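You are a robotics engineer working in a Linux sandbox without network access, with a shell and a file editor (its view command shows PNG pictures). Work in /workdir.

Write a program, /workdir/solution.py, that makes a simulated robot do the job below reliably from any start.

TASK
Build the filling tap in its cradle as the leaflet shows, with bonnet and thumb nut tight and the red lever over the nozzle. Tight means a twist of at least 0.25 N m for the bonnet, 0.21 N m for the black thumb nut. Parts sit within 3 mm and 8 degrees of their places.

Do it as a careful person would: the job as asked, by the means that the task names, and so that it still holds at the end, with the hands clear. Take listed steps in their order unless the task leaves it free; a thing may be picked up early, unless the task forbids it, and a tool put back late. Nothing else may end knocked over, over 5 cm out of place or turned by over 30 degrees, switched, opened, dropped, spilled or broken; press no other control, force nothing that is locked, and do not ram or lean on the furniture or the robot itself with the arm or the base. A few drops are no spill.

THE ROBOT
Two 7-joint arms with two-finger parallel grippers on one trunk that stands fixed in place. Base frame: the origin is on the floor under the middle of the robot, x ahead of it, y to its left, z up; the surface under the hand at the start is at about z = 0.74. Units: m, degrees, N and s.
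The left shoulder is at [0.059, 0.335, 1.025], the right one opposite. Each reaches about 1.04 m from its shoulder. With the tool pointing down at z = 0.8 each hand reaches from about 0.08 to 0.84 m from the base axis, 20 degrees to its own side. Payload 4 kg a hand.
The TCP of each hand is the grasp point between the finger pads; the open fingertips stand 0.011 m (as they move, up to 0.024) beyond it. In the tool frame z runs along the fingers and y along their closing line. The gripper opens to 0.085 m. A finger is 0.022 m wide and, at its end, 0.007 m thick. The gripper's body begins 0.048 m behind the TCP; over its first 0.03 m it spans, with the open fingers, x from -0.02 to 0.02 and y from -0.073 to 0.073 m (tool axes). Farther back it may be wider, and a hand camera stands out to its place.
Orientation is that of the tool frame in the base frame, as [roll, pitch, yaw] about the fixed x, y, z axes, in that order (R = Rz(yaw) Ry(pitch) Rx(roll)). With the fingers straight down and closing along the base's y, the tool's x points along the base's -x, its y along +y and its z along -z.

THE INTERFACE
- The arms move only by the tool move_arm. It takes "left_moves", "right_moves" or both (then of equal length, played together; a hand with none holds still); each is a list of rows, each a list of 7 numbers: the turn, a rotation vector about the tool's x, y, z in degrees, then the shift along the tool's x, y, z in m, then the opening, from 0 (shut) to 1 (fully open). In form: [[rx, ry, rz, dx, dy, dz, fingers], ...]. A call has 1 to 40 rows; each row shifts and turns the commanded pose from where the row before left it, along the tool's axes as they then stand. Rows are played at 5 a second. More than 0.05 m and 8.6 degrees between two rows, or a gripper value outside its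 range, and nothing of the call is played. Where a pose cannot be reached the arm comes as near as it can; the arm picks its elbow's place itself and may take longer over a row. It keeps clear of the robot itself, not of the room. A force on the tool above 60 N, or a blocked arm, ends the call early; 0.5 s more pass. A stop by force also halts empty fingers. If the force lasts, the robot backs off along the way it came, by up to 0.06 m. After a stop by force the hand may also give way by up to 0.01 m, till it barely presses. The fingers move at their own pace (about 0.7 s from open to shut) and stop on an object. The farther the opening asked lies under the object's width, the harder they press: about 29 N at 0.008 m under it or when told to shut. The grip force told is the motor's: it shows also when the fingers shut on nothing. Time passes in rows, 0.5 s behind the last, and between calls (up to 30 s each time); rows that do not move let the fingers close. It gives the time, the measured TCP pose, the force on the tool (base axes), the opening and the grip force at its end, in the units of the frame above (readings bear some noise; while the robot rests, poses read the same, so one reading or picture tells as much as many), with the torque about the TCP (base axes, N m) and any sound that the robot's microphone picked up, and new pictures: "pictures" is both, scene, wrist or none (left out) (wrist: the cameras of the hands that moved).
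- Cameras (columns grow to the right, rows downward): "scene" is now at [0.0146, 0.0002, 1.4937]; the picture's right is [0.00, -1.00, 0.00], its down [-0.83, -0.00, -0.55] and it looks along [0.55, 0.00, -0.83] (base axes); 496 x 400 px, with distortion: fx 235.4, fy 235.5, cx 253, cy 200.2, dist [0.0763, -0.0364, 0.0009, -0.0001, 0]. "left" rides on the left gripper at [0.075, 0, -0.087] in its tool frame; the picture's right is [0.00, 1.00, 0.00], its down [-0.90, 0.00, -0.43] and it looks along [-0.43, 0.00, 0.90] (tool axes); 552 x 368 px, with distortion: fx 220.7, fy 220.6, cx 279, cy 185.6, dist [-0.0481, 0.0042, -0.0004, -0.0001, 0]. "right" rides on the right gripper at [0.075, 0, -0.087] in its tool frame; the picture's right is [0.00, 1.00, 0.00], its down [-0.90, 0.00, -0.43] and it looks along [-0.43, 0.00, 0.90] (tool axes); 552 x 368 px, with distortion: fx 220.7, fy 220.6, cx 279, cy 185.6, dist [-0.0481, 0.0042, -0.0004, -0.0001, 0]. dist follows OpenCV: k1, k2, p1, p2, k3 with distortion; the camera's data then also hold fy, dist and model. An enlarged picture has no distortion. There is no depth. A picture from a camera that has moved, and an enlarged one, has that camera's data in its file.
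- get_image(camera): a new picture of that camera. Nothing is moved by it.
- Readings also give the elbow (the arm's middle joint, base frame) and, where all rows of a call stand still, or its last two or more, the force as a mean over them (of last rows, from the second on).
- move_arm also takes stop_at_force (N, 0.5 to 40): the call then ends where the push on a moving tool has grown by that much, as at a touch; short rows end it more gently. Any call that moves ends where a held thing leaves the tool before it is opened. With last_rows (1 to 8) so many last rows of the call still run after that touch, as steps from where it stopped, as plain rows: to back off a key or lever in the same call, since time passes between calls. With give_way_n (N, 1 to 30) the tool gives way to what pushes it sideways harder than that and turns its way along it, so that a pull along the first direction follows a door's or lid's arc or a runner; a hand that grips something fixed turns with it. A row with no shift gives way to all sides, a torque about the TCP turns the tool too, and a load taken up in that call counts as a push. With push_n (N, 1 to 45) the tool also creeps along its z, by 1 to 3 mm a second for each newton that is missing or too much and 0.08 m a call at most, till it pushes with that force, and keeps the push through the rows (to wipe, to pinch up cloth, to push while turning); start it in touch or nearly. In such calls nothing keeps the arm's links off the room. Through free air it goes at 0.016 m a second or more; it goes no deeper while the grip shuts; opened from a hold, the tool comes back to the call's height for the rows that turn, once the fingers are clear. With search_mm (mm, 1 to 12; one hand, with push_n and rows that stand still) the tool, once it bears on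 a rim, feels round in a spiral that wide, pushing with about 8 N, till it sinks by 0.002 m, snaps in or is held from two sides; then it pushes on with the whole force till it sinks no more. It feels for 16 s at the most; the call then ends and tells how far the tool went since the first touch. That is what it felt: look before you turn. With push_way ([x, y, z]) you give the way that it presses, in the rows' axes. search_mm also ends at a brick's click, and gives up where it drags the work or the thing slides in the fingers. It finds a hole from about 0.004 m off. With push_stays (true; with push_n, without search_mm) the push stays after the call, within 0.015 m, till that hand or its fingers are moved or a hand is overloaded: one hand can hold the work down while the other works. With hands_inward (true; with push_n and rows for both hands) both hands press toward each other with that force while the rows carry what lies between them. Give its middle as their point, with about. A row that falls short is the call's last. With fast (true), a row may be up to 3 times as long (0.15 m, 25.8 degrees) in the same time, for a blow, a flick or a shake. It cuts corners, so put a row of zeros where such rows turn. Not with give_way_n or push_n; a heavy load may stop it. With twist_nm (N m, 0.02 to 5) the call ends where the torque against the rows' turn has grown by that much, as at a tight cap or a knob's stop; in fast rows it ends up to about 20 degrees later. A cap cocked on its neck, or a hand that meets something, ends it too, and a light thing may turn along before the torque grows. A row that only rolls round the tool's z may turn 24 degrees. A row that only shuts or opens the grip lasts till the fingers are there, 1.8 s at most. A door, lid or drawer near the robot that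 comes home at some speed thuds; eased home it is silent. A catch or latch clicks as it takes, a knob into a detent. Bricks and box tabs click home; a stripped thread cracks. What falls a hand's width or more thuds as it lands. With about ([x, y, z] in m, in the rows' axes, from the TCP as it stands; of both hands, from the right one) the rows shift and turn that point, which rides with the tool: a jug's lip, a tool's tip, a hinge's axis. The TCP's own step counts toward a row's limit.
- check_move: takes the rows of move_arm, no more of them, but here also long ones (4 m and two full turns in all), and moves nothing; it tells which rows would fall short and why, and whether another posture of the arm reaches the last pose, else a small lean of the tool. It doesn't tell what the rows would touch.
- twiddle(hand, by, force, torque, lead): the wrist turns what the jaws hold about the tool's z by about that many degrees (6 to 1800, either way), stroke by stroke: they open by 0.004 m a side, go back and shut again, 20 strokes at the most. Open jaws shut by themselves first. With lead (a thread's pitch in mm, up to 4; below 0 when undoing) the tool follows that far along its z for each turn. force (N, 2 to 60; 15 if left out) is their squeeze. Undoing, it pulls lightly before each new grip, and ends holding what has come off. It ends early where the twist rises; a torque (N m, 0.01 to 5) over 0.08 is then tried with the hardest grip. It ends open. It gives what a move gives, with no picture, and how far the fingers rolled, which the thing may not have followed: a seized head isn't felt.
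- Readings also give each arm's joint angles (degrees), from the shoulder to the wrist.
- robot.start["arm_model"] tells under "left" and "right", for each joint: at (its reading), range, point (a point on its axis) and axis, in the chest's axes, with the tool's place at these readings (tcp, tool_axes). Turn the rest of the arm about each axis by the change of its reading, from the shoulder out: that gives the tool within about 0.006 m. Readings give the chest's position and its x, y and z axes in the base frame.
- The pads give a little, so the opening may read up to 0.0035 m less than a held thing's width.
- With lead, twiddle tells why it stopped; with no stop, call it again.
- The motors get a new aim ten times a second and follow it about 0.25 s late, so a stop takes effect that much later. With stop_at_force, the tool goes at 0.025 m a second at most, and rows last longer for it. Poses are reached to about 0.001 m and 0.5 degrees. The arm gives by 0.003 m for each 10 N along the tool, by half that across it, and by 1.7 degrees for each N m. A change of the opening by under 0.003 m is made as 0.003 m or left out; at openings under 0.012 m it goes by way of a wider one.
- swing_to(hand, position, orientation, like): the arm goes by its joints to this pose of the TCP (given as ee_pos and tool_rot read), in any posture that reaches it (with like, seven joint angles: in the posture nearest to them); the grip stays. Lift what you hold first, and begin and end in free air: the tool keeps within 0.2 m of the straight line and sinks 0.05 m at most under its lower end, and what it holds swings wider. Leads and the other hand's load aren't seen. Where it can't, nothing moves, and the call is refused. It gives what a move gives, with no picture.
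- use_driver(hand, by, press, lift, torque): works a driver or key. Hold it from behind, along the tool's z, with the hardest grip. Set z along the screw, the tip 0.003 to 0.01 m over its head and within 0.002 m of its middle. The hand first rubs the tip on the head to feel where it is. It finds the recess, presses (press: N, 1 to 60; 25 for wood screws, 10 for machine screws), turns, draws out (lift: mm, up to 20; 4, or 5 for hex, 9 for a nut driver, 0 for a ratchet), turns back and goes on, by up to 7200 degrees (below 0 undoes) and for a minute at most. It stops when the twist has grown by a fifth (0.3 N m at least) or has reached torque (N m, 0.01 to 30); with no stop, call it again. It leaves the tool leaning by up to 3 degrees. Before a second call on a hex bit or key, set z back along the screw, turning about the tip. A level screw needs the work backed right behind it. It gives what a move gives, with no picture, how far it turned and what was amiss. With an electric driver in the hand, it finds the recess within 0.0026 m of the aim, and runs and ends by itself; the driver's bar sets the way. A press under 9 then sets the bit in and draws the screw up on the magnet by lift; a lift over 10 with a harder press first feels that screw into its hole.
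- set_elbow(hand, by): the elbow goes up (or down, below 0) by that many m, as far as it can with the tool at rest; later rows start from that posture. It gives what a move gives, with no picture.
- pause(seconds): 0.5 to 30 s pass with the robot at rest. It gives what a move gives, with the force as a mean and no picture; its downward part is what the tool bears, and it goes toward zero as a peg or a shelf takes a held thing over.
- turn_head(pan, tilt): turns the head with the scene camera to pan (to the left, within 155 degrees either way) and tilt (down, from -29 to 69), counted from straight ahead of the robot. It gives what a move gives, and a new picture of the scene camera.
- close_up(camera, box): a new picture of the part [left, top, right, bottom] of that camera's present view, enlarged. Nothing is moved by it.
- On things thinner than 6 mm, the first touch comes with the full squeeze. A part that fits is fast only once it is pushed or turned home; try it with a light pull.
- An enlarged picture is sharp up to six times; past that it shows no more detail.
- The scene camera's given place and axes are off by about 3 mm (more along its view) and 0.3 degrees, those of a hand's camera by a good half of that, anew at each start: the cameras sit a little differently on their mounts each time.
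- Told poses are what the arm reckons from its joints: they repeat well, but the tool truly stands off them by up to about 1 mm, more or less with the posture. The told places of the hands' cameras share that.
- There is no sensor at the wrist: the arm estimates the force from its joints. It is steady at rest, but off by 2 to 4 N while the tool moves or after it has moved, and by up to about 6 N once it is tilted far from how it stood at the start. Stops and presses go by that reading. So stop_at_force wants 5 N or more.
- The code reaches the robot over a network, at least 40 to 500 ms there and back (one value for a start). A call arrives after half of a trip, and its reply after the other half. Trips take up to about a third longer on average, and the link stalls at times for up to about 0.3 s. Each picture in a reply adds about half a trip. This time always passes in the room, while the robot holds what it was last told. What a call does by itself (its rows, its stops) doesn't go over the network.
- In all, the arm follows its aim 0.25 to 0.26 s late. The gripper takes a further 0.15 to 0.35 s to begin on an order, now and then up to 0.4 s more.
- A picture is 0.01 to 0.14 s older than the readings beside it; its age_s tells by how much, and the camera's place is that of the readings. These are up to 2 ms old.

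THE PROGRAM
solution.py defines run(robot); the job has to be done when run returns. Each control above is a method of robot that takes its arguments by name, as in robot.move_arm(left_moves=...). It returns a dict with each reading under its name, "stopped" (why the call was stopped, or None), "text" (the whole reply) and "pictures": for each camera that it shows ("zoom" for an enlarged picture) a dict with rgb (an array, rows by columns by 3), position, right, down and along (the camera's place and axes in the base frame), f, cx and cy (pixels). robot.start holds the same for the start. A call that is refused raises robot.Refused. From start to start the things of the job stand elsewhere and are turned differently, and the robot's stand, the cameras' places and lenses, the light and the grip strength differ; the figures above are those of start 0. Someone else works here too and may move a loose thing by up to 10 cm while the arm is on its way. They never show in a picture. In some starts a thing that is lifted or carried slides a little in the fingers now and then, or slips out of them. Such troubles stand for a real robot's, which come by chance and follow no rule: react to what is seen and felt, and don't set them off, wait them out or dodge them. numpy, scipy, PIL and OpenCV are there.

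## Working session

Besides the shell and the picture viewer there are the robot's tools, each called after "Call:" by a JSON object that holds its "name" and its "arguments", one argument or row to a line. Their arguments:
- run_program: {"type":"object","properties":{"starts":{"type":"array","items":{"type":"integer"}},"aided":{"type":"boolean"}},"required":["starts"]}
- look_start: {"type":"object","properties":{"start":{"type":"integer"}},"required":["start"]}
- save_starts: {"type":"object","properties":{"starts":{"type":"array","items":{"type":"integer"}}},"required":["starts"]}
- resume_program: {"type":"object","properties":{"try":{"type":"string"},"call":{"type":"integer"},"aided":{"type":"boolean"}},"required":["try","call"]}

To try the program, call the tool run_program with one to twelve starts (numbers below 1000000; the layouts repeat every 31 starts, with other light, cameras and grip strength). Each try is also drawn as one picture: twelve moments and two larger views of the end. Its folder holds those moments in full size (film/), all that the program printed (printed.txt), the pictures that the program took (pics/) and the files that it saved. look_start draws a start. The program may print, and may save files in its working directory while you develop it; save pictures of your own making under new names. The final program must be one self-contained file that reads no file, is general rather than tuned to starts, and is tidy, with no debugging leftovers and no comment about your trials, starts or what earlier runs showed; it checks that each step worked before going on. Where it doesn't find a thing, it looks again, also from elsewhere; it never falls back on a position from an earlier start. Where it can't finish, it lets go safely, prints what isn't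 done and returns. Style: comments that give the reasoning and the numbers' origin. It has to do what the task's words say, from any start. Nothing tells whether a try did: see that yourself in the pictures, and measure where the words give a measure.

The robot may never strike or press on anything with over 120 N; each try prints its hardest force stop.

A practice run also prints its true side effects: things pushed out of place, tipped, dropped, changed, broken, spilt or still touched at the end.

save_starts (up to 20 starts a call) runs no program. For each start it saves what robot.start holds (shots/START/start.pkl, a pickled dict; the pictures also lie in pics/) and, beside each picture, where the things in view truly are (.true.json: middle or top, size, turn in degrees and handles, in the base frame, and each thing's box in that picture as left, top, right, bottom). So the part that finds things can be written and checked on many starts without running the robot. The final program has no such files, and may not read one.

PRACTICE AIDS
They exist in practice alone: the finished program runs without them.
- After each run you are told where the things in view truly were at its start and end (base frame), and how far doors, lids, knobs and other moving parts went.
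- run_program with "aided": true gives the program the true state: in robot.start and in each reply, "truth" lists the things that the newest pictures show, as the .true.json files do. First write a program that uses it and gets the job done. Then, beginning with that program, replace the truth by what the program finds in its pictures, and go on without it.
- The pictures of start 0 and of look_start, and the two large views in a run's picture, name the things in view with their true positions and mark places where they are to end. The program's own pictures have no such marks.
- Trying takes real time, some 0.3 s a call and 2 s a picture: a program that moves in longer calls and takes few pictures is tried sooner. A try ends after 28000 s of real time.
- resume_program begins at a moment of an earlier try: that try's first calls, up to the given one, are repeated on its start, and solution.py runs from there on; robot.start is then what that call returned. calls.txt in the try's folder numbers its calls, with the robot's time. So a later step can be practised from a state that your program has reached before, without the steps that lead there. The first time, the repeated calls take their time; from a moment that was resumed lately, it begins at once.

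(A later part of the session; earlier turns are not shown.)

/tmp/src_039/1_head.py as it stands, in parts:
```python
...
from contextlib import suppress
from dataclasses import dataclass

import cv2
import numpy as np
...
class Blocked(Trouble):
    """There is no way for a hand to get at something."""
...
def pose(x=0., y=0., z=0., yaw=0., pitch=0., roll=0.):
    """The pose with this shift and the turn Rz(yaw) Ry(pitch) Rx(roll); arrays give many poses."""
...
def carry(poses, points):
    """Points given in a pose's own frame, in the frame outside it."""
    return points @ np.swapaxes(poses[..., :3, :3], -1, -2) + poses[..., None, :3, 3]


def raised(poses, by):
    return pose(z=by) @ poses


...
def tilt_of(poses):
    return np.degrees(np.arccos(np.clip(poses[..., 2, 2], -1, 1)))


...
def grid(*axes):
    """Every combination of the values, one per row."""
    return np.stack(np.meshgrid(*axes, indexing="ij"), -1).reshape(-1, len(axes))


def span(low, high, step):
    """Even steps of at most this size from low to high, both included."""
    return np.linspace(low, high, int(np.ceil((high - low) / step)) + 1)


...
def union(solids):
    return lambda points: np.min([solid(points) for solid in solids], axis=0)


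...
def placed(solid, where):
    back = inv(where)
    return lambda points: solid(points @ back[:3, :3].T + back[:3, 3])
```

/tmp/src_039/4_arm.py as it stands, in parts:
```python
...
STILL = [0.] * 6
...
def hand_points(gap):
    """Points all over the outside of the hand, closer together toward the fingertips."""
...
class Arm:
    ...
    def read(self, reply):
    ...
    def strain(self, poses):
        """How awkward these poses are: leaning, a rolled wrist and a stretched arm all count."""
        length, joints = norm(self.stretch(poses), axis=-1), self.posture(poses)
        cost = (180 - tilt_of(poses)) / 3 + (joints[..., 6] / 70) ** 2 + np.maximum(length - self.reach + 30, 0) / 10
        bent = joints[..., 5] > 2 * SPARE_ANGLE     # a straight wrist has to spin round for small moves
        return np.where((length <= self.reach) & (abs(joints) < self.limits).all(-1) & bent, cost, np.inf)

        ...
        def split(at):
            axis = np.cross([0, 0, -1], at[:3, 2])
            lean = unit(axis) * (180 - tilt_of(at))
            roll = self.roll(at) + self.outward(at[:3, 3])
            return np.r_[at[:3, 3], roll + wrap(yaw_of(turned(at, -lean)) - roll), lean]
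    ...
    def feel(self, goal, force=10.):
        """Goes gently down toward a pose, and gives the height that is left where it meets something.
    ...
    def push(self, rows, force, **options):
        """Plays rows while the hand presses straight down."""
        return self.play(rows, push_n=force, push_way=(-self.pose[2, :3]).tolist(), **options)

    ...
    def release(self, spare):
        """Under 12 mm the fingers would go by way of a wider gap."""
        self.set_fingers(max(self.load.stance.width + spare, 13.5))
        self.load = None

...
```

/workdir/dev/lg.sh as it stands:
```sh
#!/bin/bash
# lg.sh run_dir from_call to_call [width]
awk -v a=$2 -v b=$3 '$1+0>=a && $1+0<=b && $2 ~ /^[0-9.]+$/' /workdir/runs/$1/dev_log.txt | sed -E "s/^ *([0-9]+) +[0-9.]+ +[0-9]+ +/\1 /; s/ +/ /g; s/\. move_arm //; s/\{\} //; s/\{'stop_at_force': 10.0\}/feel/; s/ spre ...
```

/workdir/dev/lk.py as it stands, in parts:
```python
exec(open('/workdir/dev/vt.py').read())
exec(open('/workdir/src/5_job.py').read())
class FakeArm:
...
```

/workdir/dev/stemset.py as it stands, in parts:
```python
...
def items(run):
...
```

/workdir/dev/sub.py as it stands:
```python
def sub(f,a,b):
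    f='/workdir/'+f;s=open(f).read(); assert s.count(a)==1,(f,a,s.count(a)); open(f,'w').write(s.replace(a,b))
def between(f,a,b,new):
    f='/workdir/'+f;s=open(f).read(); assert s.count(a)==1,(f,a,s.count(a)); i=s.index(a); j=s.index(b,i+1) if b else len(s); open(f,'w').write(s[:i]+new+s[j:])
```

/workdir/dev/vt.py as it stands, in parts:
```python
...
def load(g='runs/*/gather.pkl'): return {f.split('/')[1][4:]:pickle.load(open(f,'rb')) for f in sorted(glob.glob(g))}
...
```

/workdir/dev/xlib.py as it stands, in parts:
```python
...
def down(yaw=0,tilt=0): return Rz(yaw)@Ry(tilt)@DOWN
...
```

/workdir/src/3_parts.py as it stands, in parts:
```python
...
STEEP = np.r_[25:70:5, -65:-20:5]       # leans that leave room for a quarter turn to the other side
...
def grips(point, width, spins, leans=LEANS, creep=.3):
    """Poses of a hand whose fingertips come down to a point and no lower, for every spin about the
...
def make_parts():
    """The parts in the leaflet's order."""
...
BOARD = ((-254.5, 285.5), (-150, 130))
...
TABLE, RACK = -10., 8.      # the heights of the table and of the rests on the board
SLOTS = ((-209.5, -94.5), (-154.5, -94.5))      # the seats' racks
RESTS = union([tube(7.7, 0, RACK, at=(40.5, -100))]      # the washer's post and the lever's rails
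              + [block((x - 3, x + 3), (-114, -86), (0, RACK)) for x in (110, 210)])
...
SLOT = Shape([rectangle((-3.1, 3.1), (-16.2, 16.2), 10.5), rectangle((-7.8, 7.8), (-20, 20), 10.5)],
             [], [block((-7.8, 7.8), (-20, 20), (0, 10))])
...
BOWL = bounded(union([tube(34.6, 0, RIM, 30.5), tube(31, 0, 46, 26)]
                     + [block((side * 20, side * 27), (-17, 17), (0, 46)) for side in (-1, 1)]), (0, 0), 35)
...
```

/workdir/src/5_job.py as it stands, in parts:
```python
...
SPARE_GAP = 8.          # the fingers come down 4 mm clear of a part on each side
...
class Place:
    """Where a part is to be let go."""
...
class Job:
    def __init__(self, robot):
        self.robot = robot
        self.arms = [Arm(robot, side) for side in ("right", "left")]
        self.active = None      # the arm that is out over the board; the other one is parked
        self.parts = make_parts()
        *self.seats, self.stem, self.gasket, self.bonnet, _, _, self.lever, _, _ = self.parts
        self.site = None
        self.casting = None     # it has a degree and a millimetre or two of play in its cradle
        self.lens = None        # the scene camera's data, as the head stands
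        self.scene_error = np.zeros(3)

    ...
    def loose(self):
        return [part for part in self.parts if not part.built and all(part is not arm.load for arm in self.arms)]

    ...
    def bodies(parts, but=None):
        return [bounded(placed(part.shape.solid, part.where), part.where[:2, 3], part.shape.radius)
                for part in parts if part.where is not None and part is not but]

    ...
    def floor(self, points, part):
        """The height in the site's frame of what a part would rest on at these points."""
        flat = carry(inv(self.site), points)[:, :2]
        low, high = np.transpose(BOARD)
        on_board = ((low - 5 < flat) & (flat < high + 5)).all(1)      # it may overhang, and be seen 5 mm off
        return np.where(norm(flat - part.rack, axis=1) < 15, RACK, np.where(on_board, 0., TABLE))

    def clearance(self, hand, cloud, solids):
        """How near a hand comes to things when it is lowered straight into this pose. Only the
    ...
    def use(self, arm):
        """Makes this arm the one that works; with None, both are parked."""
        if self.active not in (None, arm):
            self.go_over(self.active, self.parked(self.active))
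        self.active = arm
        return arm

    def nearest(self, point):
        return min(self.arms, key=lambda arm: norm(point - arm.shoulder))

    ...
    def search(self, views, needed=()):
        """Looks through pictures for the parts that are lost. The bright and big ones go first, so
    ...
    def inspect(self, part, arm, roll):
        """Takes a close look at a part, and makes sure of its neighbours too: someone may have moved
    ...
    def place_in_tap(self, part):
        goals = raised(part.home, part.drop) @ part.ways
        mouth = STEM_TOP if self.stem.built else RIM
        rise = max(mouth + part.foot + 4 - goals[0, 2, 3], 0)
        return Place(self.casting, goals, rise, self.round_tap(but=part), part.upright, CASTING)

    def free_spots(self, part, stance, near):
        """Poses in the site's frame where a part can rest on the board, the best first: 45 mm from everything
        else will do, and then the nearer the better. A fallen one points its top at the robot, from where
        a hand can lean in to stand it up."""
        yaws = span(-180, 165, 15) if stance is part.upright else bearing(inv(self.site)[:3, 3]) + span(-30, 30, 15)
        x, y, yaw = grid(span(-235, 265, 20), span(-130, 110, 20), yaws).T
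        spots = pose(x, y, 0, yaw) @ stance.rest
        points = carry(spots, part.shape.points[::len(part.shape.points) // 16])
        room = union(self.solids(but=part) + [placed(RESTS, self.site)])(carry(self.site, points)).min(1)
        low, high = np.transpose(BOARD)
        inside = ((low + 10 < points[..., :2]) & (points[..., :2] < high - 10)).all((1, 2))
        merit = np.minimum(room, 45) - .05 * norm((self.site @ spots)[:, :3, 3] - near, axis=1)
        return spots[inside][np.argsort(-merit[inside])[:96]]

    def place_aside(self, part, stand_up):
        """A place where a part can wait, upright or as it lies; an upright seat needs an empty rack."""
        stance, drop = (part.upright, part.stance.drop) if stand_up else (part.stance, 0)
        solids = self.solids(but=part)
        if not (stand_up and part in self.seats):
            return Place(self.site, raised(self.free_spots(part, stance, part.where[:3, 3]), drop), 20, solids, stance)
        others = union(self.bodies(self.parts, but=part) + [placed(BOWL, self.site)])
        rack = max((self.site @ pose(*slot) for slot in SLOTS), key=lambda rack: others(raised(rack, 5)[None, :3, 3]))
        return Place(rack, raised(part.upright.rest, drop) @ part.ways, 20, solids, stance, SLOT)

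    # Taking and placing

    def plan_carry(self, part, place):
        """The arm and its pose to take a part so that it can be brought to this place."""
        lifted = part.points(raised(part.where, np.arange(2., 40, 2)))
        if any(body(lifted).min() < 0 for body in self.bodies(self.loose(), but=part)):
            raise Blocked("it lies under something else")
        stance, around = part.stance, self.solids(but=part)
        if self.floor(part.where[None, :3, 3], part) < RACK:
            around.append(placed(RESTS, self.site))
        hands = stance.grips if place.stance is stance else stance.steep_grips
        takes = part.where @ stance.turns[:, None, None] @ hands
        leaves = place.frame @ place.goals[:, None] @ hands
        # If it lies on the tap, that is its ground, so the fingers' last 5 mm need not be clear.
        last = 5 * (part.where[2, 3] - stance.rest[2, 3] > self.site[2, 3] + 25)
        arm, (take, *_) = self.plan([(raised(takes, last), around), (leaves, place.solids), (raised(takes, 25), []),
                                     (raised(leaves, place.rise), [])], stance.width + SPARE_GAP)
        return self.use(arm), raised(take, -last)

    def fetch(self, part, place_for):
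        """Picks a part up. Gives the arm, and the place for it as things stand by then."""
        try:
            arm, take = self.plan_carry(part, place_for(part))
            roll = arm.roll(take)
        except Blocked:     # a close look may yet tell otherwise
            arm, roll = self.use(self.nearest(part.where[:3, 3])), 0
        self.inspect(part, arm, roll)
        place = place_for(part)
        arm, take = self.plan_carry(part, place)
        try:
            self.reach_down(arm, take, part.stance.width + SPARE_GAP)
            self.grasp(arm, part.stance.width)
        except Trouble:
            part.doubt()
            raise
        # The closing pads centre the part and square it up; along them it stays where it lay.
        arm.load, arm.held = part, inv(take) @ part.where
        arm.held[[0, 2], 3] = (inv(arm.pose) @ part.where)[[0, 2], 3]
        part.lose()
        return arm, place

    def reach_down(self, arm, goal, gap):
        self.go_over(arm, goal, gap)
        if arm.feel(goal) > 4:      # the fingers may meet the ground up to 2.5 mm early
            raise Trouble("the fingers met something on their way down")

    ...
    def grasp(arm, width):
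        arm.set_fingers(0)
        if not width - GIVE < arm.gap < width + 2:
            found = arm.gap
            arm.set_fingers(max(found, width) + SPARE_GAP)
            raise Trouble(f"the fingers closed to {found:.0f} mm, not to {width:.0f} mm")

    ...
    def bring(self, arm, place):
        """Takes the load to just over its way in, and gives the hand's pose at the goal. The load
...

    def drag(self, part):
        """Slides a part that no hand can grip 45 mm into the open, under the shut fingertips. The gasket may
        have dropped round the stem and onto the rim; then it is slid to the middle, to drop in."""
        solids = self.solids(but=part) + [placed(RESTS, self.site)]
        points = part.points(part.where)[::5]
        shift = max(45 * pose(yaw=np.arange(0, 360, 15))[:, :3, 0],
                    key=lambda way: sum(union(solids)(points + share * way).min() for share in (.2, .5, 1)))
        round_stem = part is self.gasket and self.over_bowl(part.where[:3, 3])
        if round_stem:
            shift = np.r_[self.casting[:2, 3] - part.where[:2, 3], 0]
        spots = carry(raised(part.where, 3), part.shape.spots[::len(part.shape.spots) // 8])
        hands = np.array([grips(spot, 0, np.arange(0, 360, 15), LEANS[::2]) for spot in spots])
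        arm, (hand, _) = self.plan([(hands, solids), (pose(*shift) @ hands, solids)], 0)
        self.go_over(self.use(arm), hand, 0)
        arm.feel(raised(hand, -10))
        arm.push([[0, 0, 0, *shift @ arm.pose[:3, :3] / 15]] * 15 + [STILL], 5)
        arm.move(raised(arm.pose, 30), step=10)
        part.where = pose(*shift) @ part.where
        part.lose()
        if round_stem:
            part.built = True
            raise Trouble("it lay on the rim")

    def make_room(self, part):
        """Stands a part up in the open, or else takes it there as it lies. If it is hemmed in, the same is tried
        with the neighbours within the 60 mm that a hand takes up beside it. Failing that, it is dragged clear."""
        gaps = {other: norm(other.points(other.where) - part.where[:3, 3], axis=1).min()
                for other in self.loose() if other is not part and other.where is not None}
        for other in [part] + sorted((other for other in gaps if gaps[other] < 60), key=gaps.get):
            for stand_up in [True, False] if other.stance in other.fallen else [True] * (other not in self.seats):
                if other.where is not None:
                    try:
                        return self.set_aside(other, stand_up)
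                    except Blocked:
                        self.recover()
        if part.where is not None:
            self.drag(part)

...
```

```bash
cd /workdir; python3 - <<'E'
import glob,re,collections
for f in sorted(glob.glob('/workdir/runs/03*/dev_log.txt')+glob.glob('/workdir/runs/040*/dev_log.txt')):
    cur=None;ev=collections.OrderedDict()
    for l in open(f):
        m=re.search(r'> fit_part \[(.*)\]',l)
        if m: cur=m.group(1)
        m=re.search(r'TROUBLE fit_part (.*)',l)
        if m: ev.setdefault(cur,[]).append(m.group(1)[:22].replace('it ','').replace('the ',''))
        if 'DROP' in l: ev.setdefault(cur,[]).append('DROP')
    for k,v in ev.items():
        if k in('red gasket','blue seat ring','bonnet','red lever'): print(f.split('/')[3],k,v)
E
```

```text
030_start32 red gasket ['no hand can get at it', 'no hand can get at it', 'no hand can get at it', 'slipped out of ', 'no hand can get at it', 'slipped out of ']
030_start38 bonnet ['fingers closed to ']
030_start39 bonnet ['fingers closed to ']
030_start46 blue seat ring ['slipped out of ']
030_start46 red gasket ['left arm stopped i', 'left arm stopped i']
030_start46 bonnet ['fingers closed to ']
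031_start34 blue seat ring ['slipped out of ', 'fingers closed to ', 'fingers closed to ']
031_start36 blue seat ring ['does not go in']
031_start38 blue seat ring ['slipped out of ', 'slipped out of ']
031_start46 blue seat ring ['is not in tap', 'is not to be seen']
035_start38 red lever ['slipped out of ', 'slipped out of ', 'no hand can get at it', 'fingers closed to ', 'is not where was', 'no hand can get at it', 'no hand can get at it', 'no hand can get at it']
035_start39 red gasket ['DROP', 'slipped out of ']
035_start39 red lever ['DROP', 'slipped out of ']
035_start42 blue seat ring ['slipped out of ']
035_start42 bonnet ['fingers closed to ', 'DROP', 'slipped out of ', 'is not in tap', 'is not where was', 'is not to be seen', 'is not to be seen', 'is not where was', 'is not to be seen']
035_start43 red gasket ['DROP', 'slipped out of ']
035_start43 bonnet ['slipped out of ']
035_start47 red gasket ['DROP', 'slipped out of ', 'is not in tap', 'no hand can get at it', 'no hand can get at it', 'no hand can get at it', 'slipped out of ', 'slipped out of ', 'slipped out of ']
035_start48 bonnet ['DROP', 'slipped out of ', 'is not where was', 'is not to be seen', 'is not to be seen', 'is not where was', 'is not to be seen', 'is not in tap', 'is not to be seen']
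036_start75 blue seat ring ['slipped out of ']
036_start75 bonnet ['slipped out of ', 'slipped out of ']
036_start80 blue seat ring ['slipped out of ']
036_start81 blue seat ring ['slipped out of ']
039_start38 blue seat ring ['slipped out of ']
039_start38 red lever ['DROP', 'slipped out of ', 'is not where was', 'is not where was', 'is not where was', 'is not where was', 'is not to be seen', 'is not where was', 'is not to be seen']
039_start39 red gasket ['DROP', 'slipped out of ']
039_start43 blue seat ring ['slipped out of ', 'is not where was', 'no hand can get at it']
039_start43 red lever ['slipped out of ', 'no hand can get at it', 'no hand can get at it']
039_start44 red gasket ['DROP', 'slipped out of ']
039_start45 bonnet ['fingers closed to ']
039_start47 blue seat ring ['slipped out of ']
039_start49 red gasket ['DROP', 'slipped out of ']
039_start50 blue seat ring ['slipped out of ']
039_start51 red gasket ['DROP', 'slipped out of ', 'is not in tap', 'lay on rim', 'is not in tap']
```

```bash
cd /workdir; grep -n "STOP" runs/040_start43/dev_log.txt | grep -v "as much as\|held thing" | cut -c1-260; grep "RESULT" runs/040_start35/dev_log.txt | cut -c1-100 | tail -16; grep -n "TROUBLE fit_part\|DROP\|> drag\|> set_aside\|found" runs/040_start49/dev_log.txt | cut -c1-200
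```

```text
610: 421  928.3  1876  . move_arm r 2 {} tcp [-31.22 -90.41  27.63] h 119.8 lean 2.9 gap 0.0 F [ 0.6 -2.5  4.3] Mz 0.11 J [ 28  54 -14  76  13  55 -14] STOP row 1 (right hand): F passed its limit at 60 N (the readings are from after the 
 276  499.2   944  RESULT trouble no hand can get at it
 289  521.0   991  RESULT 0 7 0 F 10.8 rise 0.8 gap 21.6 21.6
 305  548.0  1044  RESULT 3 3 0 F 7.1 rise 2.9 gap 0.0 0.0
 320  573.6  1094  RESULT 10 3 0 F 2.4 rise 2.7 gap 0.0 0.0
 337  603.2  1158  RESULT 10 3 1 F 4.4 rise 1.0 gap 20.9 0.0
 344  613.5  1172  RESULT trouble no hand can get at it
 357  636.7  1221  RESULT 10 7 0 F 11.4 rise 2.8 gap 0.0 0.0
 364  647.0  1235  RESULT trouble no hand can get at it
 369  653.7  1245  RESULT trouble no hand can get at it
 374  660.5  1255  RESULT trouble no hand can get at it
 379  667.3  1264  RESULT trouble no hand can get at it
 384  674.1  1274  RESULT trouble no hand can get at it
 389  681.1  1284  RESULT trouble no hand can get at it
 401  702.8  1322  RESULT 10 0 0 F 1.8 rise 3.2 gap 0.0 0.0
 408  713.1  1337  RESULT trouble no hand can get at it
 413  720.0  1346  RESULT trouble no hand can get at it
37:  30   72.5   166     found 43s ring [-211  -93   16    0]; ring [-156  -94   16    0]; stem None; gasket [-191   76    8    0]; bonnet [222  51   0  49]; packing [ -84 -148    0    0]; collar [  6
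38:  34   72.5   218     found 16s stem [-309  -97    7  -91] FALLEN;
123:  77  192.4   368    > set_aside [ball stem, False]
152:  93  227.4   432    > set_aside [ball stem, True]
214: 121  294.6   533  TROUBLE fit_part it slipped out of the fingers
218: 124  297.6   552      found 13s stem [165 -29  22  34];
246: 133  327.8   586  TROUBLE fit_part it slipped out of the fingers
250: 136  331.3   606      found 12s stem None;
252: 140  345.9   649      found 29s stem [165 -30  22  61];
```

```bash
cd /workdir; dev/lg.sh 040_start43 417 428 200 | grep -v "fit#" | cut -c1-170 | head -14; echo; c=$(grep -m1 "> fit_part \[red lever" runs/039_start43/dev_log.txt | awk '{print $1}'); dev/lg.sh 039_start43 $c 690 200 | grep "TROUBLE fit_part\|> drag\|> set_aside\|found\|TRUE red lever\|STOP.*left the" | cut -c1-150 | head -70
```

```text
417 < plan [right, [[-29.09 -91.71 22.49 120.02 3. 180.]], 0.01]
418 r 3 tcp [-29.22 -92.41 147.33] h 119.7 lean 3.1 gap 29.7 F [-1.3 -1.2 -0.5] Mz 0.06 
419 r 27 feel tcp [-30.12 -91.01 24.63] h 119.8 lean 2.9 gap 29.7 F [-2.4 -2.5 4.] Mz 0.06 
420 r 2 tcp [-30.12 -90.91 24.63] h 119.8 lean 3.0 gap 29.7 F [-1.1 -1.7 0.4] Mz 0.07 
421 r 2 tcp [-31.22 -90.41 27.63] h 119.8 lean 2.9 gap 0.0 F [0.6 -2.5 4.3] Mz 0.11 STOP row 1 F passed its limit at 60 N (the readings are from after the 
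422 r 3 tcp [-31.72 -90.31 41.03] h 119.8 lean 3.0 gap 0.0 F [-0.8 -1.4 -0.7] Mz -0.01 
423 r 2 tcp [-31.62 -90.31 40.93] h 119.8 lean 3.0 gap 0.0 F [-0.8 -1.3 -0.7] Mz -0.02 
424 r 3 tcp [-30.32 -90.41 40.23] h 119.8 lean 3.0 gap 0.0 F [-1.4 -1.9 0.4] Mz 0.05 
424 RESULT 3 0 0 F 0.4 rise 3.0 gap 0.0 0.0
425 r 2 tcp [-30.12 -90.61 40.13] h 119.8 lean 3.0 gap 34.0 F [-1.4 -1.9 0.4] Mz 0.07 
425 > inspect [washer, right, 0]
426 r 9 tcp [-29.92 -91.21 147.23] h 119.8 lean 3.0 gap 34.0 F [-0.8 -1.3 -0.7] Mz -0.02 
427 r 11 tcp [-38.46 -103.09 146.63] h 50.0 lean 0.5 gap 30.0 F [-0.6 -0.2 -0.7] Mz 0.11 

469 TRUE red lever [160.22 -97.51 12.] yaw 0.0 tilt 0 z [8. 16.] cast -91.0
474 r 5 tcp [38.69 -16.67 145.83] h -178.2 lean 0.3 gap 0.0 F [-0.6 -2.3 0.7] Mz 0.05 STOP row 4 the held thing left the tool; heard: thud
474 TROUBLE fit_part it slipped out of the fingers
482 found 5s lever [69 -56 0 1];
487 TRUE red lever [126.46 -54.09 4.] yaw 1.0 tilt 0 z [0. 8.] cast -91.0
487 > set_aside [red lever]
492 TRUE red lever [126.46 -54.09 4.] yaw 1.0 tilt 0 z [0. 8.] cast -91.0
492 > drag [red lever]
500 found 5s lever [28 -67 0 1];
505 TRUE red lever [84.66 -65.82 4.] yaw 2.0 tilt 0 z [0. 8.] cast -91.0
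505 > set_aside [red lever]
510 TRUE red lever [84.66 -65.82 4.] yaw 2.0 tilt 0 z [0. 8.] cast -91.0
510 > set_aside [washer]
532 TRUE red lever [84.66 -65.82 4.] yaw 2.0 tilt 0 z [0. 8.] cast -91.0
532 > set_aside [red lever]
537 TRUE red lever [84.66 -65.82 4.] yaw 2.0 tilt 0 z [0. 8.] cast -91.0
537 > drag [red lever]
545 found 5s lever [-15 -54 0 1];
550 TRUE red lever [41.44 -53.57 4.] yaw 2.0 tilt 0 z [0. 8.] cast -91.0
550 > set_aside [red lever]
555 TRUE red lever [41.44 -53.57 4.] yaw 2.0 tilt 0 z [0. 8.] cast -91.0
555 > drag [red lever]
560 TROUBLE fit_part no hand can get at it
570 found 5s lever [-57 -64 0 1];
575 TRUE red lever [-0.38 -64.3 4.] yaw 2.0 tilt 0 z [0. 8.] cast -91.0
575 > set_aside [red lever]
580 TRUE red lever [-0.38 -64.3 4.] yaw 2.0 tilt 0 z [0. 8.] cast -91.0
580 > drag [red lever]
589 found 5s lever [-12 -63 0 1];
594 TRUE red lever [45.58 -61.5 4.] yaw 2.0 tilt 0 z [0. 8.] cast -91.0
594 > set_aside [red lever]
599 TRUE red lever [45.58 -61.5 4.] yaw 2.0 tilt 0 z [0. 8.] cast -91.0
599 > drag [red lever]
608 found 6s lever [-54 -62 0 1];
613 TRUE red lever [2.57 -61.25 4.] yaw 2.0 tilt 0 z [0. 8.] cast -91.0
613 > set_aside [red lever]
618 TRUE red lever [2.57 -61.25 4.] yaw 2.0 tilt 0 z [0. 8.] cast -91.0
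618 > drag [red lever]
627 found 6s lever [-10 -59 0 1];
632 TRUE red lever [47.51 -57.47 4.] yaw 2.0 tilt 0 z [0. 8.] cast -91.0
632 > set_aside [red lever]
637 TRUE red lever [47.51 -57.47 4.] yaw 2.0 tilt 0 z [0. 8.] cast -91.0
637 > drag [red lever]
642 TROUBLE fit_part no hand can get at it
652 found 5s lever [-52 -69 0 1];
657 TRUE red lever [4.69 -68.22 4.] yaw 2.0 tilt 0 z [0. 8.] cast -91.0
657 > set_aside [red lever]
662 TRUE red lever [4.69 -68.22 4.] yaw 2.0 tilt 0 z [0. 8.] cast -91.0
662 > drag [red lever]
671 found 6s lever [-95 -70 0 1];
676 TRUE red lever [-39.29 -69.98 4.] yaw 3.0 tilt 0 z [0. 8.] cast -91.0
682 TRUE red lever [38.92 33.4 126.] yaw 3.0 tilt 0 z [122. 130.] cast -91.0
```

```bash
cd /workdir; python3 - <<'E'
exec(open('/workdir/dev/sub.py').read())
J='src/5_job.py'
sub(J,'''self.lever, _, _ = self.parts''','''self.lever, self.washer, _ = self.parts''')
between(J,'''        if self.floor(part.where[None, :3, 3], part) < RACK:''','''        takes = part.where @''','''        hands = stance.grips if place.stance is stance else stance.steep_grips
        if self.floor(part.where[None, :3, 3], part) < RACK:
            around.append(placed(RESTS, self.site))
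            if part is self.washer:     # the pads ride up onto it unless their whole end, or a corner, is on the floor
                leans = 180 - tilt_of(hands)
                hands = hands[(leans < 1) | (leans > 20)]
''')
between(J,'''    def drag(''','''        round_stem = part is self.gasket''','''    def drag(self, part):
        """Slides a part that no hand can grip into the open, under the shut fingertips. The gasket may have
        dropped round the stem and onto the rim; then it is slid to the middle, to drop in."""
        solids = self.solids(but=part) + [placed(RESTS, self.site)]
        room, points = union(solids), part.points(part.where)[::5]

        def merit(way):
            """The way has to be free by 3 mm. Then room for the hand counts, and a little, being near the robot."""
            free = min(room(points + share * way).min() for share in span(0, 1, 10 / norm(way))[1:])
            end = part.where[:3, 3] + way
            return 10 * min(free, 3) + min(room(end[None] + [0, 0, 25])[0], 70) - .3 * norm(end[:2])

        shift = max((length * way for length in (45, 90) for way in pose(yaw=np.arange(0, 360, 15))[:, :3, 0]),
                    key=merit)
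''')
sub(J,'''        arm.push([[0, 0, 0, *shift @ arm.pose[:3, :3] / 15]] * 15 + [STILL], 5)''','''        arm.push([[0, 0, 0, *shift @ arm.pose[:3, :3] / 30]] * 30 + [STILL], 5)''')
E
sed -n '/def drag(/,/def make_room/p' src/5_job.py; cat dev/drop.py
```

```text
    def drag(self, part):
        """Slides a part that no hand can grip into the open, under the shut fingertips. The gasket may have
        dropped round the stem and onto the rim; then it is slid to the middle, to drop in."""
        solids = self.solids(but=part) + [placed(RESTS, self.site)]
        room, points = union(solids), part.points(part.where)[::5]

        def merit(way):
            """The way has to be free by 3 mm. Then room for the hand counts, and a little, being near the robot."""
            free = min(room(points + share * way).min() for share in span(0, 1, 10 / norm(way))[1:])
            end = part.where[:3, 3] + way
            return 10 * min(free, 3) + min(room(end[None] + [0, 0, 25])[0], 70) - .3 * norm(end[:2])

        shift = max((length * way for length in (45, 90) for way in pose(yaw=np.arange(0, 360, 15))[:, :3, 0]),
                    key=merit)
        round_stem = part is self.gasket and self.over_bowl(part.where[:3, 3])
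        if round_stem:
            shift = np.r_[self.casting[:2, 3] - part.where[:2, 3], 0]
        spots = carry(raised(part.where, 3), part.shape.spots[::len(part.shape.spots) // 8])
        hands = np.array([grips(spot, 0, np.arange(0, 360, 15), LEANS[::2]) for spot in spots])
        arm, (hand, _) = self.plan([(hands, solids), (pose(*shift) @ hands, solids)], 0)
        self.go_over(self.use(arm), hand, 0)
        arm.feel(raised(hand, -10))
        arm.push([[0, 0, 0, *shift @ arm.pose[:3, :3] / 30]] * 30 + [STILL], 5)
        arm.move(raised(arm.pose, 30), step=10)
        part.where = pose(*shift) @ part.where
        part.lose()
        if round_stem:
            part.built = True
            raise Trouble("it lay on the rim")

    def make_room(self, part):

# practice only: drops parts over the tap
_insert=Job.insert
def insert(self,arm,place):
    if not hasattr(D,'rng'):
        D.rng=np.random.default_rng(int(abs(self.site[0,3])*1000)%100000+SEED);D.done=set()
    part=arm.load
    if part.name not in D.done:
        D.done.add(part.name)
        if D.rng.random()<CHANCE.get(part.name,0):
            hand=self.approach(arm,place)[0]
            off=carry(pose(yaw=yaw_of(hand)),np.array([[-D.rng.uniform(5,45),D.rng.uniform(-15,15),0]]))[0]
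            self.go_over(arm,pose(*off)@hand)
            log('DROP',part.name,rel(arm.pose@arm.held))
            arm.set_fingers(arm.gap+6);arm.set_fingers(0)
    return _insert(self,arm,place)
Job.insert=insert
SEED=0
CHANCE={'yellow packing':.7,'brown collar':.7,'washer':.8,'black thumb nut':.8,'red gasket':.25,'bonnet':0,'red lever':.25}
```

```bash
cd /workdir; ls shots | head -30 | tr '\n' ' '; cat > dev/offplan.py <<'E'
# offline: for random resting places of a part, how many make_room steps until it can go to the tap
exec(open('/workdir/dev/vt.py').read());exec(open('/workdir/src/5_job.py').read())
from multiprocessing import Pool
class R: pass
def job(run,idx):
    r=R();r.start=pickle.load(open('/workdir/shots/12/start.pkl','rb'));j=Job(r)
    S=pickle.load(open('/workdir/runs/%s/states.pkl'%run,'rb'))
    s=[v[2] for k,v in S.items() if k!='mounts' and v[0]=='fit_part' and sum(p[1] for p in v[2]['parts'])==idx][0]
    j.site,j.casting=s['site'],s['casting']
    for p,(w,b,f) in zip(j.parts,s['parts']): p.where,p.built,p.stance=w,b,[p.upright,*p.fallen][f]
    j.use=lambda arm:arm;j.recover=lambda:None
    return j
class Done(Exception): pass
def trial(a):
    run,idx,st,seed=a;j=job(run,idx);p=j.parts[idx];rng=np.random.default_rng(seed);p.stance=[p.upright,*p.fallen][st]
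    for _ in range(999):
        x,y=rng.uniform(*XR),rng.uniform(*YR);yaw=rng.uniform(-180,180) if p is not j.lever or seed%2 else rng.normal(0,10)
        w=j.site@pose(x,y,0,yaw)@p.stance.rest;fl=min(j.floor(w[None,:3,3],p)[0],0);w=raised(w,fl)
        if union(j.solids(but=p)+[placed(RESTS,j.site)])(p.points(w)).min()>1: break
    p.where=w;steps=[]
    def set_aside(part,up):
        place=j.place_aside(part,up);arm,take=j.plan_carry(part,place);held=inv(take)@part.where
        _,(_,down)=j.plan([(raised(place.frame@place.goals@inv(held),place.rise),[]),(place.frame@place.goals@inv(held),place.solids)],part.stance.width+5,[arm])
        part.where,part.stance=raised(down@held,-part.stance.drop*up),place.stance;steps.append(('U' if up else 'S')+('' if part is p else '*'))
    j.set_aside=set_aside
    class A:
        pose=np.eye(4)
        def __getattr__(s,n): return lambda *a,**k:None
    def drag(part):
        plan=j.plan;j.plan=lambda *a,**k:(A(),plan(*a,**k)[1]);j.go_over=lambda *a:None;lose=part.lose;part.lose=lambda:None
        try: Job.drag(j,part)
        finally: j.plan=plan
        steps.append('D%s'%(inv(j.site)@part.where)[:2,3].round().astype(int))
    j.drag=drag
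    t0=time.time()
    for _ in range(7):
        try:
            if p.stance is p.upright:
                with suppress(Blocked): j.plan_carry(p,j.place_in_tap(p));return (round(x),round(y),round(yaw)),steps,True,time.time()-t0
            j.make_room(p)
        except Blocked: steps.append('X');break
    return (round(x),round(y),round(yaw)),steps,False,time.time()-t0
XR,YR=(-150,180),(-90,90)
if len(sys.argv)>4: XR,YR=(-450,400),(-300,140)
if __name__=='__main__':
    run=sys.argv[1];N=int(sys.argv[3])
    for spec in sys.argv[2].split(','):
        idx,st=map(int,spec.split(':'))
        with Pool(2) as P: res=P.map(trial,[(run,idx,st,s) for s in range(N)],1)
        print(make_parts()[idx].name,st,'ok %d/%d'%(sum(r[2] for r in res),N),'mean steps %.1f'%np.mean([len(r[1]) for r in res]),'t %.0f'%np.mean([r[3] for r in res]))
        for r in res:
            if not r[2] or len(r[1])>3: print('   ',r[0],*r[1],r[2])
E
time python3 dev/offplan.py 039_start43 7:0 20
```

```text
0 1 10 11 12 13 14 15 16 17 18 19 2 20 3 4 5 6 7 8 9 red lever 0 ok 20/20 mean steps 0.5 t 1
real	0m8.165s
user	0m15.356s
sys	0m0.323s
```

```bash
cd /workdir; time python3 dev/offplan.py 039_start43 0:1,2:1,3:0,4:0,5:0,5:1,7:0,8:0,9:0,9:1 24 2>&1 | cut -c1-170
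```

```text
blue seat ring 1 ok 9/24 mean steps 5.1 t 10
    (159, 57, -179) S S S S S S S False
    (19, 81, -128) S S S S S S S False
    (-120, 18, 82) S S S S S S S False
    (161, 2, 171) S S S S S S S False
    (56, 71, 99) S S S S S S S False
    (-42, 88, -65) S S S S S S S False
    (107, 39, 150) S S S S S S S False
    (165, -53, 118) S S S S S S S False
    (-67, 80, -112) S S S S S S S False
    (135, 64, 112) S S S S S S S False
    (139, 64, -164) S S S S S S S False
    (-11, 77, -81) S S S S S S S False
    (-117, 88, 70) S S S S S S S False
    (-29, -54, -148) S S S S S S S False
    (-112, 28, 127) S S S S S S S False
ball stem 1 ok 21/24 mean steps 2.8 t 3
    (56, 71, 99) U* D[146  72] S U True
    (107, 39, 150) U* D[150  27] U* D[189   5] S U True
    (77, 62, -27) U* U* D[46 93] S U True
    (-67, 80, -112) D[-131   17] U* D[-67  80] D[-131   17] D[-67  80] D[-131   17] D[-67  80] False
    (-135, 13, -127) U* D[-135  -32] D[-124   11] D[-146  -28] D[-124   11] D[-146  -28] D[-124   11] False
    (-121, 24, 173) U* D[-164   35] D[-125   13] D[-164   35] D[-125   13] D[-164   35] D[-125   13] False
red gasket 0 ok 24/24 mean steps 0.0 t 0
bonnet 0 ok 24/24 mean steps 0.0 t 0
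yellow packing 0 ok 23/24 mean steps 0.0 t 2
    (79, 25, -134) X False
yellow packing 1 ok 22/24 mean steps 2.2 t 3
    (60, -41, -165) U* D[  65 -130] S U True
    (107, 39, 150) D[189  81] S S U True
    (-18, 39, -79) X False
    (79, 25, -134) X False
red lever 0 ok 24/24 mean steps 0.5 t 1
washer 0 ok 24/24 mean steps 0.1 t 1
multiprocessing.pool.RemoteTraceback: 
"""
Traceback (most recent call last):
  File "/workdir/dev/offplan.py", line 15, in trial
    run,idx,st,seed=a;j=job(run,idx);p=j.parts[idx];rng=np.random.default_rng(seed);p.stance=[p.upright,*p.fallen][st]
                        ~~~^^^^^^^^^
  File "/workdir/dev/offplan.py", line 8, in job
    s=[v[2] for k,v in S.items() if k!='mounts' and v[0]=='fit_part' and sum(p[1] for p in v[2]['parts'])==idx][0]
      ~~~~~~~~~~~~~~~~~~~~~~~~~~~~~~~~~~~~~~~~~~~~~~~~~~~~~~~~~~~~~~~~~~~~~~~~~~~~~~~~~~~~~~~~~~~~~~~~~~~~~~~~~^^^
IndexError: list index out of range
"""

The above exception was the direct cause of the following exception:

Traceback (most recent call last):
  File "/workdir/dev/offplan.py", line 49, in <module>
    with Pool(2) as P: res=P.map(trial,[(run,idx,st,s) for s in range(N)],1)
                           ~~~~~^^^^^^^^^^^^^^^^^^^^^^^^^^^^^^^^^^^^^^^^^^^^
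IndexError: list index out of range
real	4m26.691s
user	8m0.609s
sys	0m3.598s
```

```bash
cd /workdir; cat > /tmp/b3.py <<'E'
import sys;sys.argv=['x']
__name__='x'
exec(open('/workdir/dev/offplan.py').read())
j=job('039_start43',0);p=j.parts[0];p.stance=p.fallen[0]
print([(q.name,(inv(j.site)@q.where)[:2,3].round()) for q in j.parts],j.site[:3,3])
for xy in (159,57),(19,81),(-120,18),(-29,-54),(-29,-110),(0,-200):
    p.where=j.site@pose(*xy)@p.stance.rest
    pl=j.place_aside(p,False);print(xy,'spots',np.unique(pl.goals[:,:2,3].round(),axis=0).tolist()[:6])
    p.where=j.site@pl.goals[0]
    pl=j.place_aside(p,True);h=p.stance.steep_grips
    takes=p.where@p.stance.turns[:,None,None]@h;leaves=pl.frame@pl.goals[:,None]@h
    cloud=hand_points(40)
    for arm in j.arms:
        ts=np.isfinite(arm.strain(takes))[:,0];ls=np.isfinite(arm.strain(leaves))&np.isfinite(arm.strain(raised(leaves,20)))
        tc=np.array([[ts[a,b] and j.clearance(takes[a,0,b],cloud,j.solids(but=p))>2 for b in range(len(h))] for a in range(len(takes))])
        lc=np.array([[ls[a,b] and j.clearance(leaves[a,b],cloud,pl.solids)>2 for b in range(len(h))] for a in range(len(leaves))])
        print('  ',arm.side,'take',ts.sum(0),tc.sum(0),'leave',ls.sum(0),lc.sum(0))
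print(STEEP)
E
python3 /tmp/b3.py
```

```text
[('blue seat ring', array([-207.,  -93.])), ('blue seat ring', array([-153.,  -93.])), ('ball stem', array([-231.,   13.])), ('red gasket', array([-188.,   74.])), ('bonnet', array([128., 113.])), ('yellow packing', array([-107.,  -57.])), ('brown collar', array([  87., -133.])), ('red lever', array([102., -98.])), ('washer', array([ 40., -98.])), ('black thumb nut', array([147., -27.]))] [610.88 -35.3  749.47]
(159, 57) spots [[-15.0, 90.0], [5.0, 90.0], [25.0, 90.0], [45.0, 90.0], [185.0, 50.0], [205.0, 30.0]]
   right take [14 12 10 11 11  9  8  7  6 11 11 12 12 14 11 10 12 14] [14 12 10 11 10  5  4  4  3  0  0  0  5 11  8  8 12 14] leave [0 0 0 0 0 0 0 0 0 5 5 5 6 7 6 6 5 5] [0 0 0 0 0 0 0 0 0 4 3 3 3 1 1 0 0 0]
   left take [4 5 4 4 3 3 3 5 5 6 5 3 3 3 4 4 4 2] [4 5 4 4 3 1 1 1 1 0 0 0 0 2 3 2 4 2] leave [ 0  0  0  0  0  0  0  0  0 13 13 12 11 10  9  9  8  5] [ 0  0  0  0  0  0  0  0  0 11  9  8  6  2  2  0  0  0]
(19, 81) spots [[-55.0, 70.0], [-35.0, 70.0], [-15.0, 90.0], [5.0, 90.0], [25.0, 70.0], [25.0, 90.0]]
   right take [ 9  8  7  7  8 10  8  7  6 10 10 10 11  8  7  7  8  9] [4 4 2 0 0 0 0 0 0 0 0 0 0 0 0 1 2 2] leave [0 0 0 0 0 0 0 0 0 5 5 5 6 7 6 6 5 5] [0 0 0 0 0 0 0 0 0 4 3 3 3 1 1 0 0 0]
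   left take [9 7 6 5 5 7 8 7 6 8 9 9 7 5 5 6 7 9] [3 0 0 0 0 0 0 0 0 0 0 0 0 0 0 0 0 0] leave [ 0  0  0  0  0  0  0  0  0 13 13 12 11 10  9  9  8  5] [ 0  0  0  0  0  0  0  0  0 11  9  8  6  2  2  0  0  0]
(-120, 18) spots [[-95.0, 90.0], [-75.0, -110.0], [-55.0, 70.0], [-35.0, 70.0], [-15.0, -90.0], [-15.0, 90.0]]
   right take [ 9  8  7  7  8 10  8  7  6 10 10 10 11  8  7  7  8  9] [4 4 2 0 0 0 0 0 0 0 0 0 0 0 0 1 2 2] leave [0 0 0 0 0 0 0 0 0 5 5 5 6 7 6 6 5 5] [0 0 0 0 0 0 0 0 0 4 3 3 3 1 1 0 0 0]
   left take [9 7 6 5 5 7 8 7 6 8 9 9 7 5 5 6 7 9] [3 0 0 0 0 0 0 0 0 0 0 0 0 0 0 0 0 0] leave [ 0  0  0  0  0  0  0  0  0 13 13 12 11 10  9  9  8  5] [ 0  0  0  0  0  0  0  0  0 11  9  8  6  2  2  0  0  0]
(-29, -54) spots [[-95.0, -110.0], [-75.0, -110.0], [-55.0, -70.0], [-35.0, 70.0], [-15.0, -90.0], [-15.0, 90.0]]
   right take [ 9  8  7  7  8 10  8  7  6 10 10 10 11  8  7  7  8  9] [4 4 2 0 0 0 0 0 0 0 0 0 0 0 0 1 2 2] leave [0 0 0 0 0 0 0 0 0 5 5 5 6 7 6 6 5 5] [0 0 0 0 0 0 0 0 0 4 3 3 3 1 1 0 0 0]
   left take [9 7 6 5 5 7 8 7 6 8 9 9 7 5 5 6 7 9] [3 0 0 0 0 0 0 0 0 0 0 0 0 0 0 0 0 0] leave [ 0  0  0  0  0  0  0  0  0 13 13 12 11 10  9  9  8  5] [ 0  0  0  0  0  0  0  0  0 11  9  8  6  2  2  0  0  0]
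(-29, -110) spots [[-95.0, -110.0], [-75.0, -110.0], [-55.0, -70.0], [-15.0, -110.0], [-15.0, -90.0], [-15.0, 90.0]]
   right take [ 9  8  7  7  8 10  8  7  6 10 10 10 11  8  7  7  8  9] [4 4 2 0 0 0 0 0 0 0 0 0 0 0 0 1 2 2] leave [0 0 0 0 0 0 0 0 0 5 5 5 6 7 6 6 5 5] [0 0 0 0 0 0 0 0 0 4 3 3 3 1 1 0 0 0]
   left take [9 7 6 5 5 7 8 7 6 8 9 9 7 5 5 6 7 9] [3 0 0 0 0 0 0 0 0 0 0 0 0 0 0 0 0 0] leave [ 0  0  0  0  0  0  0  0  0 13 13 12 11 10  9  9  8  5] [ 0  0  0  0  0  0  0  0  0 11  9  8  6  2  2  0  0  0]
(0, -200) spots [[-95.0, -110.0], [-75.0, -110.0], [-15.0, -110.0], [-15.0, -90.0], [-15.0, 90.0], [5.0, 90.0]]
   right take [ 9  8  7  7  8 10  8  7  6 10 10 10 11  8  7  7  8  9] [4 4 2 0 0 0 0 0 0 0 0 0 0 0 0 1 2 2] leave [0 0 0 0 0 0 0 0 0 5 5 5 6 7 6 6 5 5] [0 0 0 0 0 0 0 0 0 4 3 3 3 1 1 0 0 0]
   left take [9 7 6 5 5 7 8 7 6 8 9 9 7 5 5 6 7 9] [3 0 0 0 0 0 0 0 0 0 0 0 0 0 0 0 0 0] leave [ 0  0  0  0  0  0  0  0  0 13 13 12 11 10  9  9  8  5] [ 0  0  0  0  0  0  0  0  0 11  9  8  6  2  2  0  0  0]
[ 25  30  35  40  45  50  55  60  65 -65 -60 -55 -50 -45 -40 -35 -30 -25]
```

```bash
cd /workdir; python3 - <<'E'
exec(open('/workdir/dev/sub.py').read())
J='src/5_job.py'
between(J,'''    def free_spots(''','''    # Taking and placing''','''    def free_spots(self, part, stance, near, ample=45., count=96):
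        """Poses in the site's frame where a part can rest on the board, the best first: so far from
        everything else is ample, and then the nearer the better."""
        x, y, yaw = grid(span(-235, 265, 20), span(-130, 110, 20), np.arange(0, 360, 15)).T
        spots = pose(x, y, 0, yaw) @ stance.rest
        points = carry(spots, part.shape.points[::len(part.shape.points) // 16])
        room = union(self.solids(but=part) + [placed(RESTS, self.site)])(carry(self.site, points)).min(1)
        low, high = np.transpose(BOARD)
        inside = ((low + 10 < points[..., :2]) & (points[..., :2] < high - 10)).all((1, 2))
        merit = np.minimum(room, ample) - .05 * norm((self.site @ spots)[:, :3, 3] - near, axis=1)
        return spots[inside][np.argsort(-merit[inside])[:count]]

    def place_aside(self, part):
        """A place where a part can wait upright; a seat needs an empty rack for that."""
        drop, solids = part.stance.drop, self.solids(but=part)
        if part not in self.seats:
            spots = self.free_spots(part, part.upright, part.where[:3, 3])
            return Place(self.site, raised(spots, drop), 20, solids, part.upright)
        others = union(self.bodies(self.parts, but=part) + [placed(BOWL, self.site)])
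        rack = max((self.site @ pose(*slot) for slot in SLOTS), key=lambda rack: others(raised(rack, 5)[None, :3, 3]))
        return Place(rack, raised(part.upright.rest, drop) @ part.ways, 20, solids, part.upright, SLOT)

    def place_to_lean(self, part):
        """A place to lay a fallen part where a hand can lean far enough to stand it up. A sample of the most
        open spots is tried out; its stride shares no factor with the 24 headings of each."""
        upright = self.place_aside(part)

        def suits(spot):
            with suppress(Blocked):
                return self.plan_carry(part, self.site @ spot, upright)

        spots = list(islice(filter(suits, self.free_spots(part, part.stance, part.where[:3, 3], 90, 1500)[::29]), 6))
        if not spots:
            raise Blocked("there is no room to stand it up")
        return Place(self.site, np.vstack([spot @ part.stance.turns for spot in spots]), 20, upright.solids, part.stance)

''')
between(J,'''    def plan_carry(''','''    def fetch(''','''    def plan_carry(self, part, where, place):
        """The arm and its pose to take a part from where it lies so that it can be brought to this place."""
        lifted = part.points(raised(where, np.arange(2., 40, 2)))
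        if any(body(lifted).min() < 0 for body in self.bodies(self.loose(), but=part)):
            raise Blocked("it lies under something else")
        stance, around = part.stance, self.solids(but=part)
        hands = stance.grips if place.stance is stance else stance.steep_grips
        if self.floor(where[None, :3, 3], part) < RACK:
            around.append(placed(RESTS, self.site))
            if part is self.washer:     # the pads ride up onto it unless their whole end, or a corner, is on the floor
                leans = 180 - tilt_of(hands)
                hands = hands[(leans < 1) | (leans > 20)]
        takes = where @ stance.turns[:, None, None] @ hands
        leaves = place.frame @ place.goals[:, None] @ hands
        # If it lies on the tap, that is its ground, so the fingers' last 5 mm need not be clear.
        last = 5 * (where[2, 3] - stance.rest[2, 3] > self.site[2, 3] + 25)
        arm, (take, *_) = self.plan([(raised(takes, last), around), (leaves, place.solids), (raised(takes, 25), []),
                                     (raised(leaves, place.rise), [])], stance.width + SPARE_GAP)
        return arm, raised(take, -last)

''')
between(J,'''            arm, take = self.plan_carry(part, place_for(part))''','''            self.grasp(arm, part.stance.width)''','''            arm, take = self.plan_carry(part, part.where, place_for(part))
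            roll = arm.roll(take)
        except Blocked:     # a close look may yet tell otherwise
            arm, roll = self.nearest(part.where[:3, 3]), 0
        self.inspect(part, self.use(arm), roll)
        place = place_for(part)
        arm, take = self.plan_carry(part, part.where, place)
        try:
            self.reach_down(self.use(arm), take, part.stance.width + SPARE_GAP)
''')
between(J,'''    def set_aside(''','''    def drag(''','''    def set_aside(self, part, place_for):
        """Puts a part where there is room round it."""
        arm, place = self.fetch(part, place_for)
        down = self.bring(arm, place)
        arm.feel(raised(down, -3))      # far enough for it to touch down, whatever the errors
        arm.release(12)
        drop = part.stance.drop if place.stance is part.upright else 0
        part.where, part.stance = raised(down @ arm.held, -drop), place.stance

''')
sub(J,'''            end = part.where[:3, 3] + way
            return 10 * min(free, 3) + min(room(end[None] + [0, 0, 25])[0], 70) - .3 * norm(end[:2])
''','''            hand = (part.where @ part.stance.grips[0])[:3, 3] + way
            return 10 * min(free, 3) + min(room(hand[None])[0], 70) - .3 * norm(hand[:2])
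''')
sub(J,'''            for stand_up in [True, False] if other.stance in other.fallen else [True] * (other not in self.seats):
                if other.where is not None:
                    try:
                        return self.set_aside(other, stand_up)
''','''            fallen = other.stance is not other.upright
            for place_for in [self.place_aside] * (fallen or other not in self.seats) + [self.place_to_lean] * fallen:
                if other.where is not None:
                    try:
                        return self.set_aside(other, place_for)
''')
sub('src/1_head.py','''from dataclasses import dataclass
''','''from dataclasses import dataclass
from itertools import islice
''')
O='dev/offplan.py'
sub(O,'''    def set_aside(part,up):
        place=j.place_aside(part,up);arm,take=j.plan_carry(part,place);''','''    def set_aside(part,pf):
        place=pf(part);up=place.stance is part.upright;arm,take=j.plan_carry(part,part.where,place);''')
sub(O,'j.plan_carry(p,j.place_in_tap(p))','j.plan_carry(p,p.where,j.place_in_tap(p))')
E
./mk.sh; time python3 dev/offplan.py 039_start43 0:1,2:1,5:1 20 2>&1 | cut -c1-170
```

```text
1696 solution.py
Still running in the background as job /tmp/bash_jobs.1000/7990a8e94909 (pid 13693).
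```

```bash
cat /tmp/bash_jobs.1000/7990a8e94909/stdout /tmp/bash_jobs.1000/7990a8e94909/stderr
```

```text
1696 solution.py
blue seat ring 1 ok 7/20 mean steps 5.2 t 59
    (159, 57, -179) S S S S S S S False
    (19, 81, -128) S S S S S S S False
    (-120, 18, 82) S S S S S S S False
    (161, 2, 171) S S S S S S S False
    (116, 55, 6) S S S S S S S False
    (-26, 88, 48) S S S S S S S False
    (56, 71, 99) S S S S S S S False
    (107, 39, 150) S S S S S S S False
    (165, -53, 118) S S S S S S S False
    (-67, 80, -112) S S S S S S S False
    (135, 64, 112) S S S S S S S False
    (139, 64, -164) S S S S S S S False
    (129, -61, 21) S S S S S S S False
ball stem 1 ok 20/20 mean steps 2.3 t 7
    (56, 71, 99) U* D[95 49] S U True
    (107, 39, 150) U* D[197  39] S U True
    (77, 62, -27) U* U* D[ -1 106] S U True
yellow packing 1 ok 10/20 mean steps 4.2 t 10
    (60, -41, -165) U* D[  65 -130] S S S S S False
    (-120, 18, 82) D[-97 -74] S S S S S S False
    (-122, -47, 108) S S S S S S S False
    (161, 2, 171) U* S S S S S S False
    (-26, 88, 48) D[15 84] S S S S S S False
    (56, 71, 99) S S S S S S S False
    (107, 39, 150) D[189  81] S S S S S S False
    (165, -53, 118) S S S S S S S False
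    (135, 64, 112) S S S S S S S False
    (-18, 39, -79) X False

real	12m55.908s
user	23m34.507s
sys	0m5.093s
```

```bash
cd /workdir; cat > /tmp/b3.py <<'E'
import sys;sys.argv=['x']
__name__='x'
exec(open('/workdir/dev/offplan.py').read())
j=job('039_start43',0);p=j.parts[0];p.stance=p.fallen[0]
p.where=j.site@pose(159,57)@p.stance.rest
t0=time.time();pl=j.place_to_lean(p);print(time.time()-t0,pl.goals[::24,:3,3])
for g in pl.goals[::12]:
    p.where=j.site@g;t0=time.time()
    try: print(j.plan_carry(p,p.where,j.place_aside(p))[0].side,time.time()-t0)
    except Blocked as e: print(e,time.time()-t0)
E
python3 /tmp/b3.py; sed -n '/def make_room/,/def over_bowl/p' src/5_job.py
```

```text
9.246395587921143 [[245.    50.     2.55]
 [245.    70.     2.55]
 [225.    70.     2.55]
 [225.    70.     2.55]
 [245.    30.     2.55]
 [225.    90.     2.55]]
right 1.5549647808074951
right 1.6249451637268066
right 1.3978416919708252
right 1.4380872249603271
right 1.4656956195831299
right 1.4865739345550537
right 1.5233798027038574
right 1.5444602966308594
right 1.5524311065673828
right 1.530200719833374
right 1.412506103515625
right 1.4534430503845215
    def make_room(self, part):
        """Stands a part up in the open, or else takes it there as it lies. If it is hemmed in, the same is tried
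        with the neighbours within the 60 mm that a hand takes up beside it. Failing that, it is dragged clear."""
        gaps = {other: norm(other.points(other.where) - part.where[:3, 3], axis=1).min()
                for other in self.loose() if other is not part and other.where is not None}
        for other in [part] + sorted((other for other in gaps if gaps[other] < 60), key=gaps.get):
            fallen = other.stance is not other.upright
            for place_for in [self.place_aside] * (fallen or other not in self.seats) + [self.place_to_lean] * fallen:
                if other.where is not None:
                    try:
                        return self.set_aside(other, place_for)
                    except Blocked:
                        self.recover()
        if part.where is not None:
            self.drag(part)

    def over_bowl(self, point):
```

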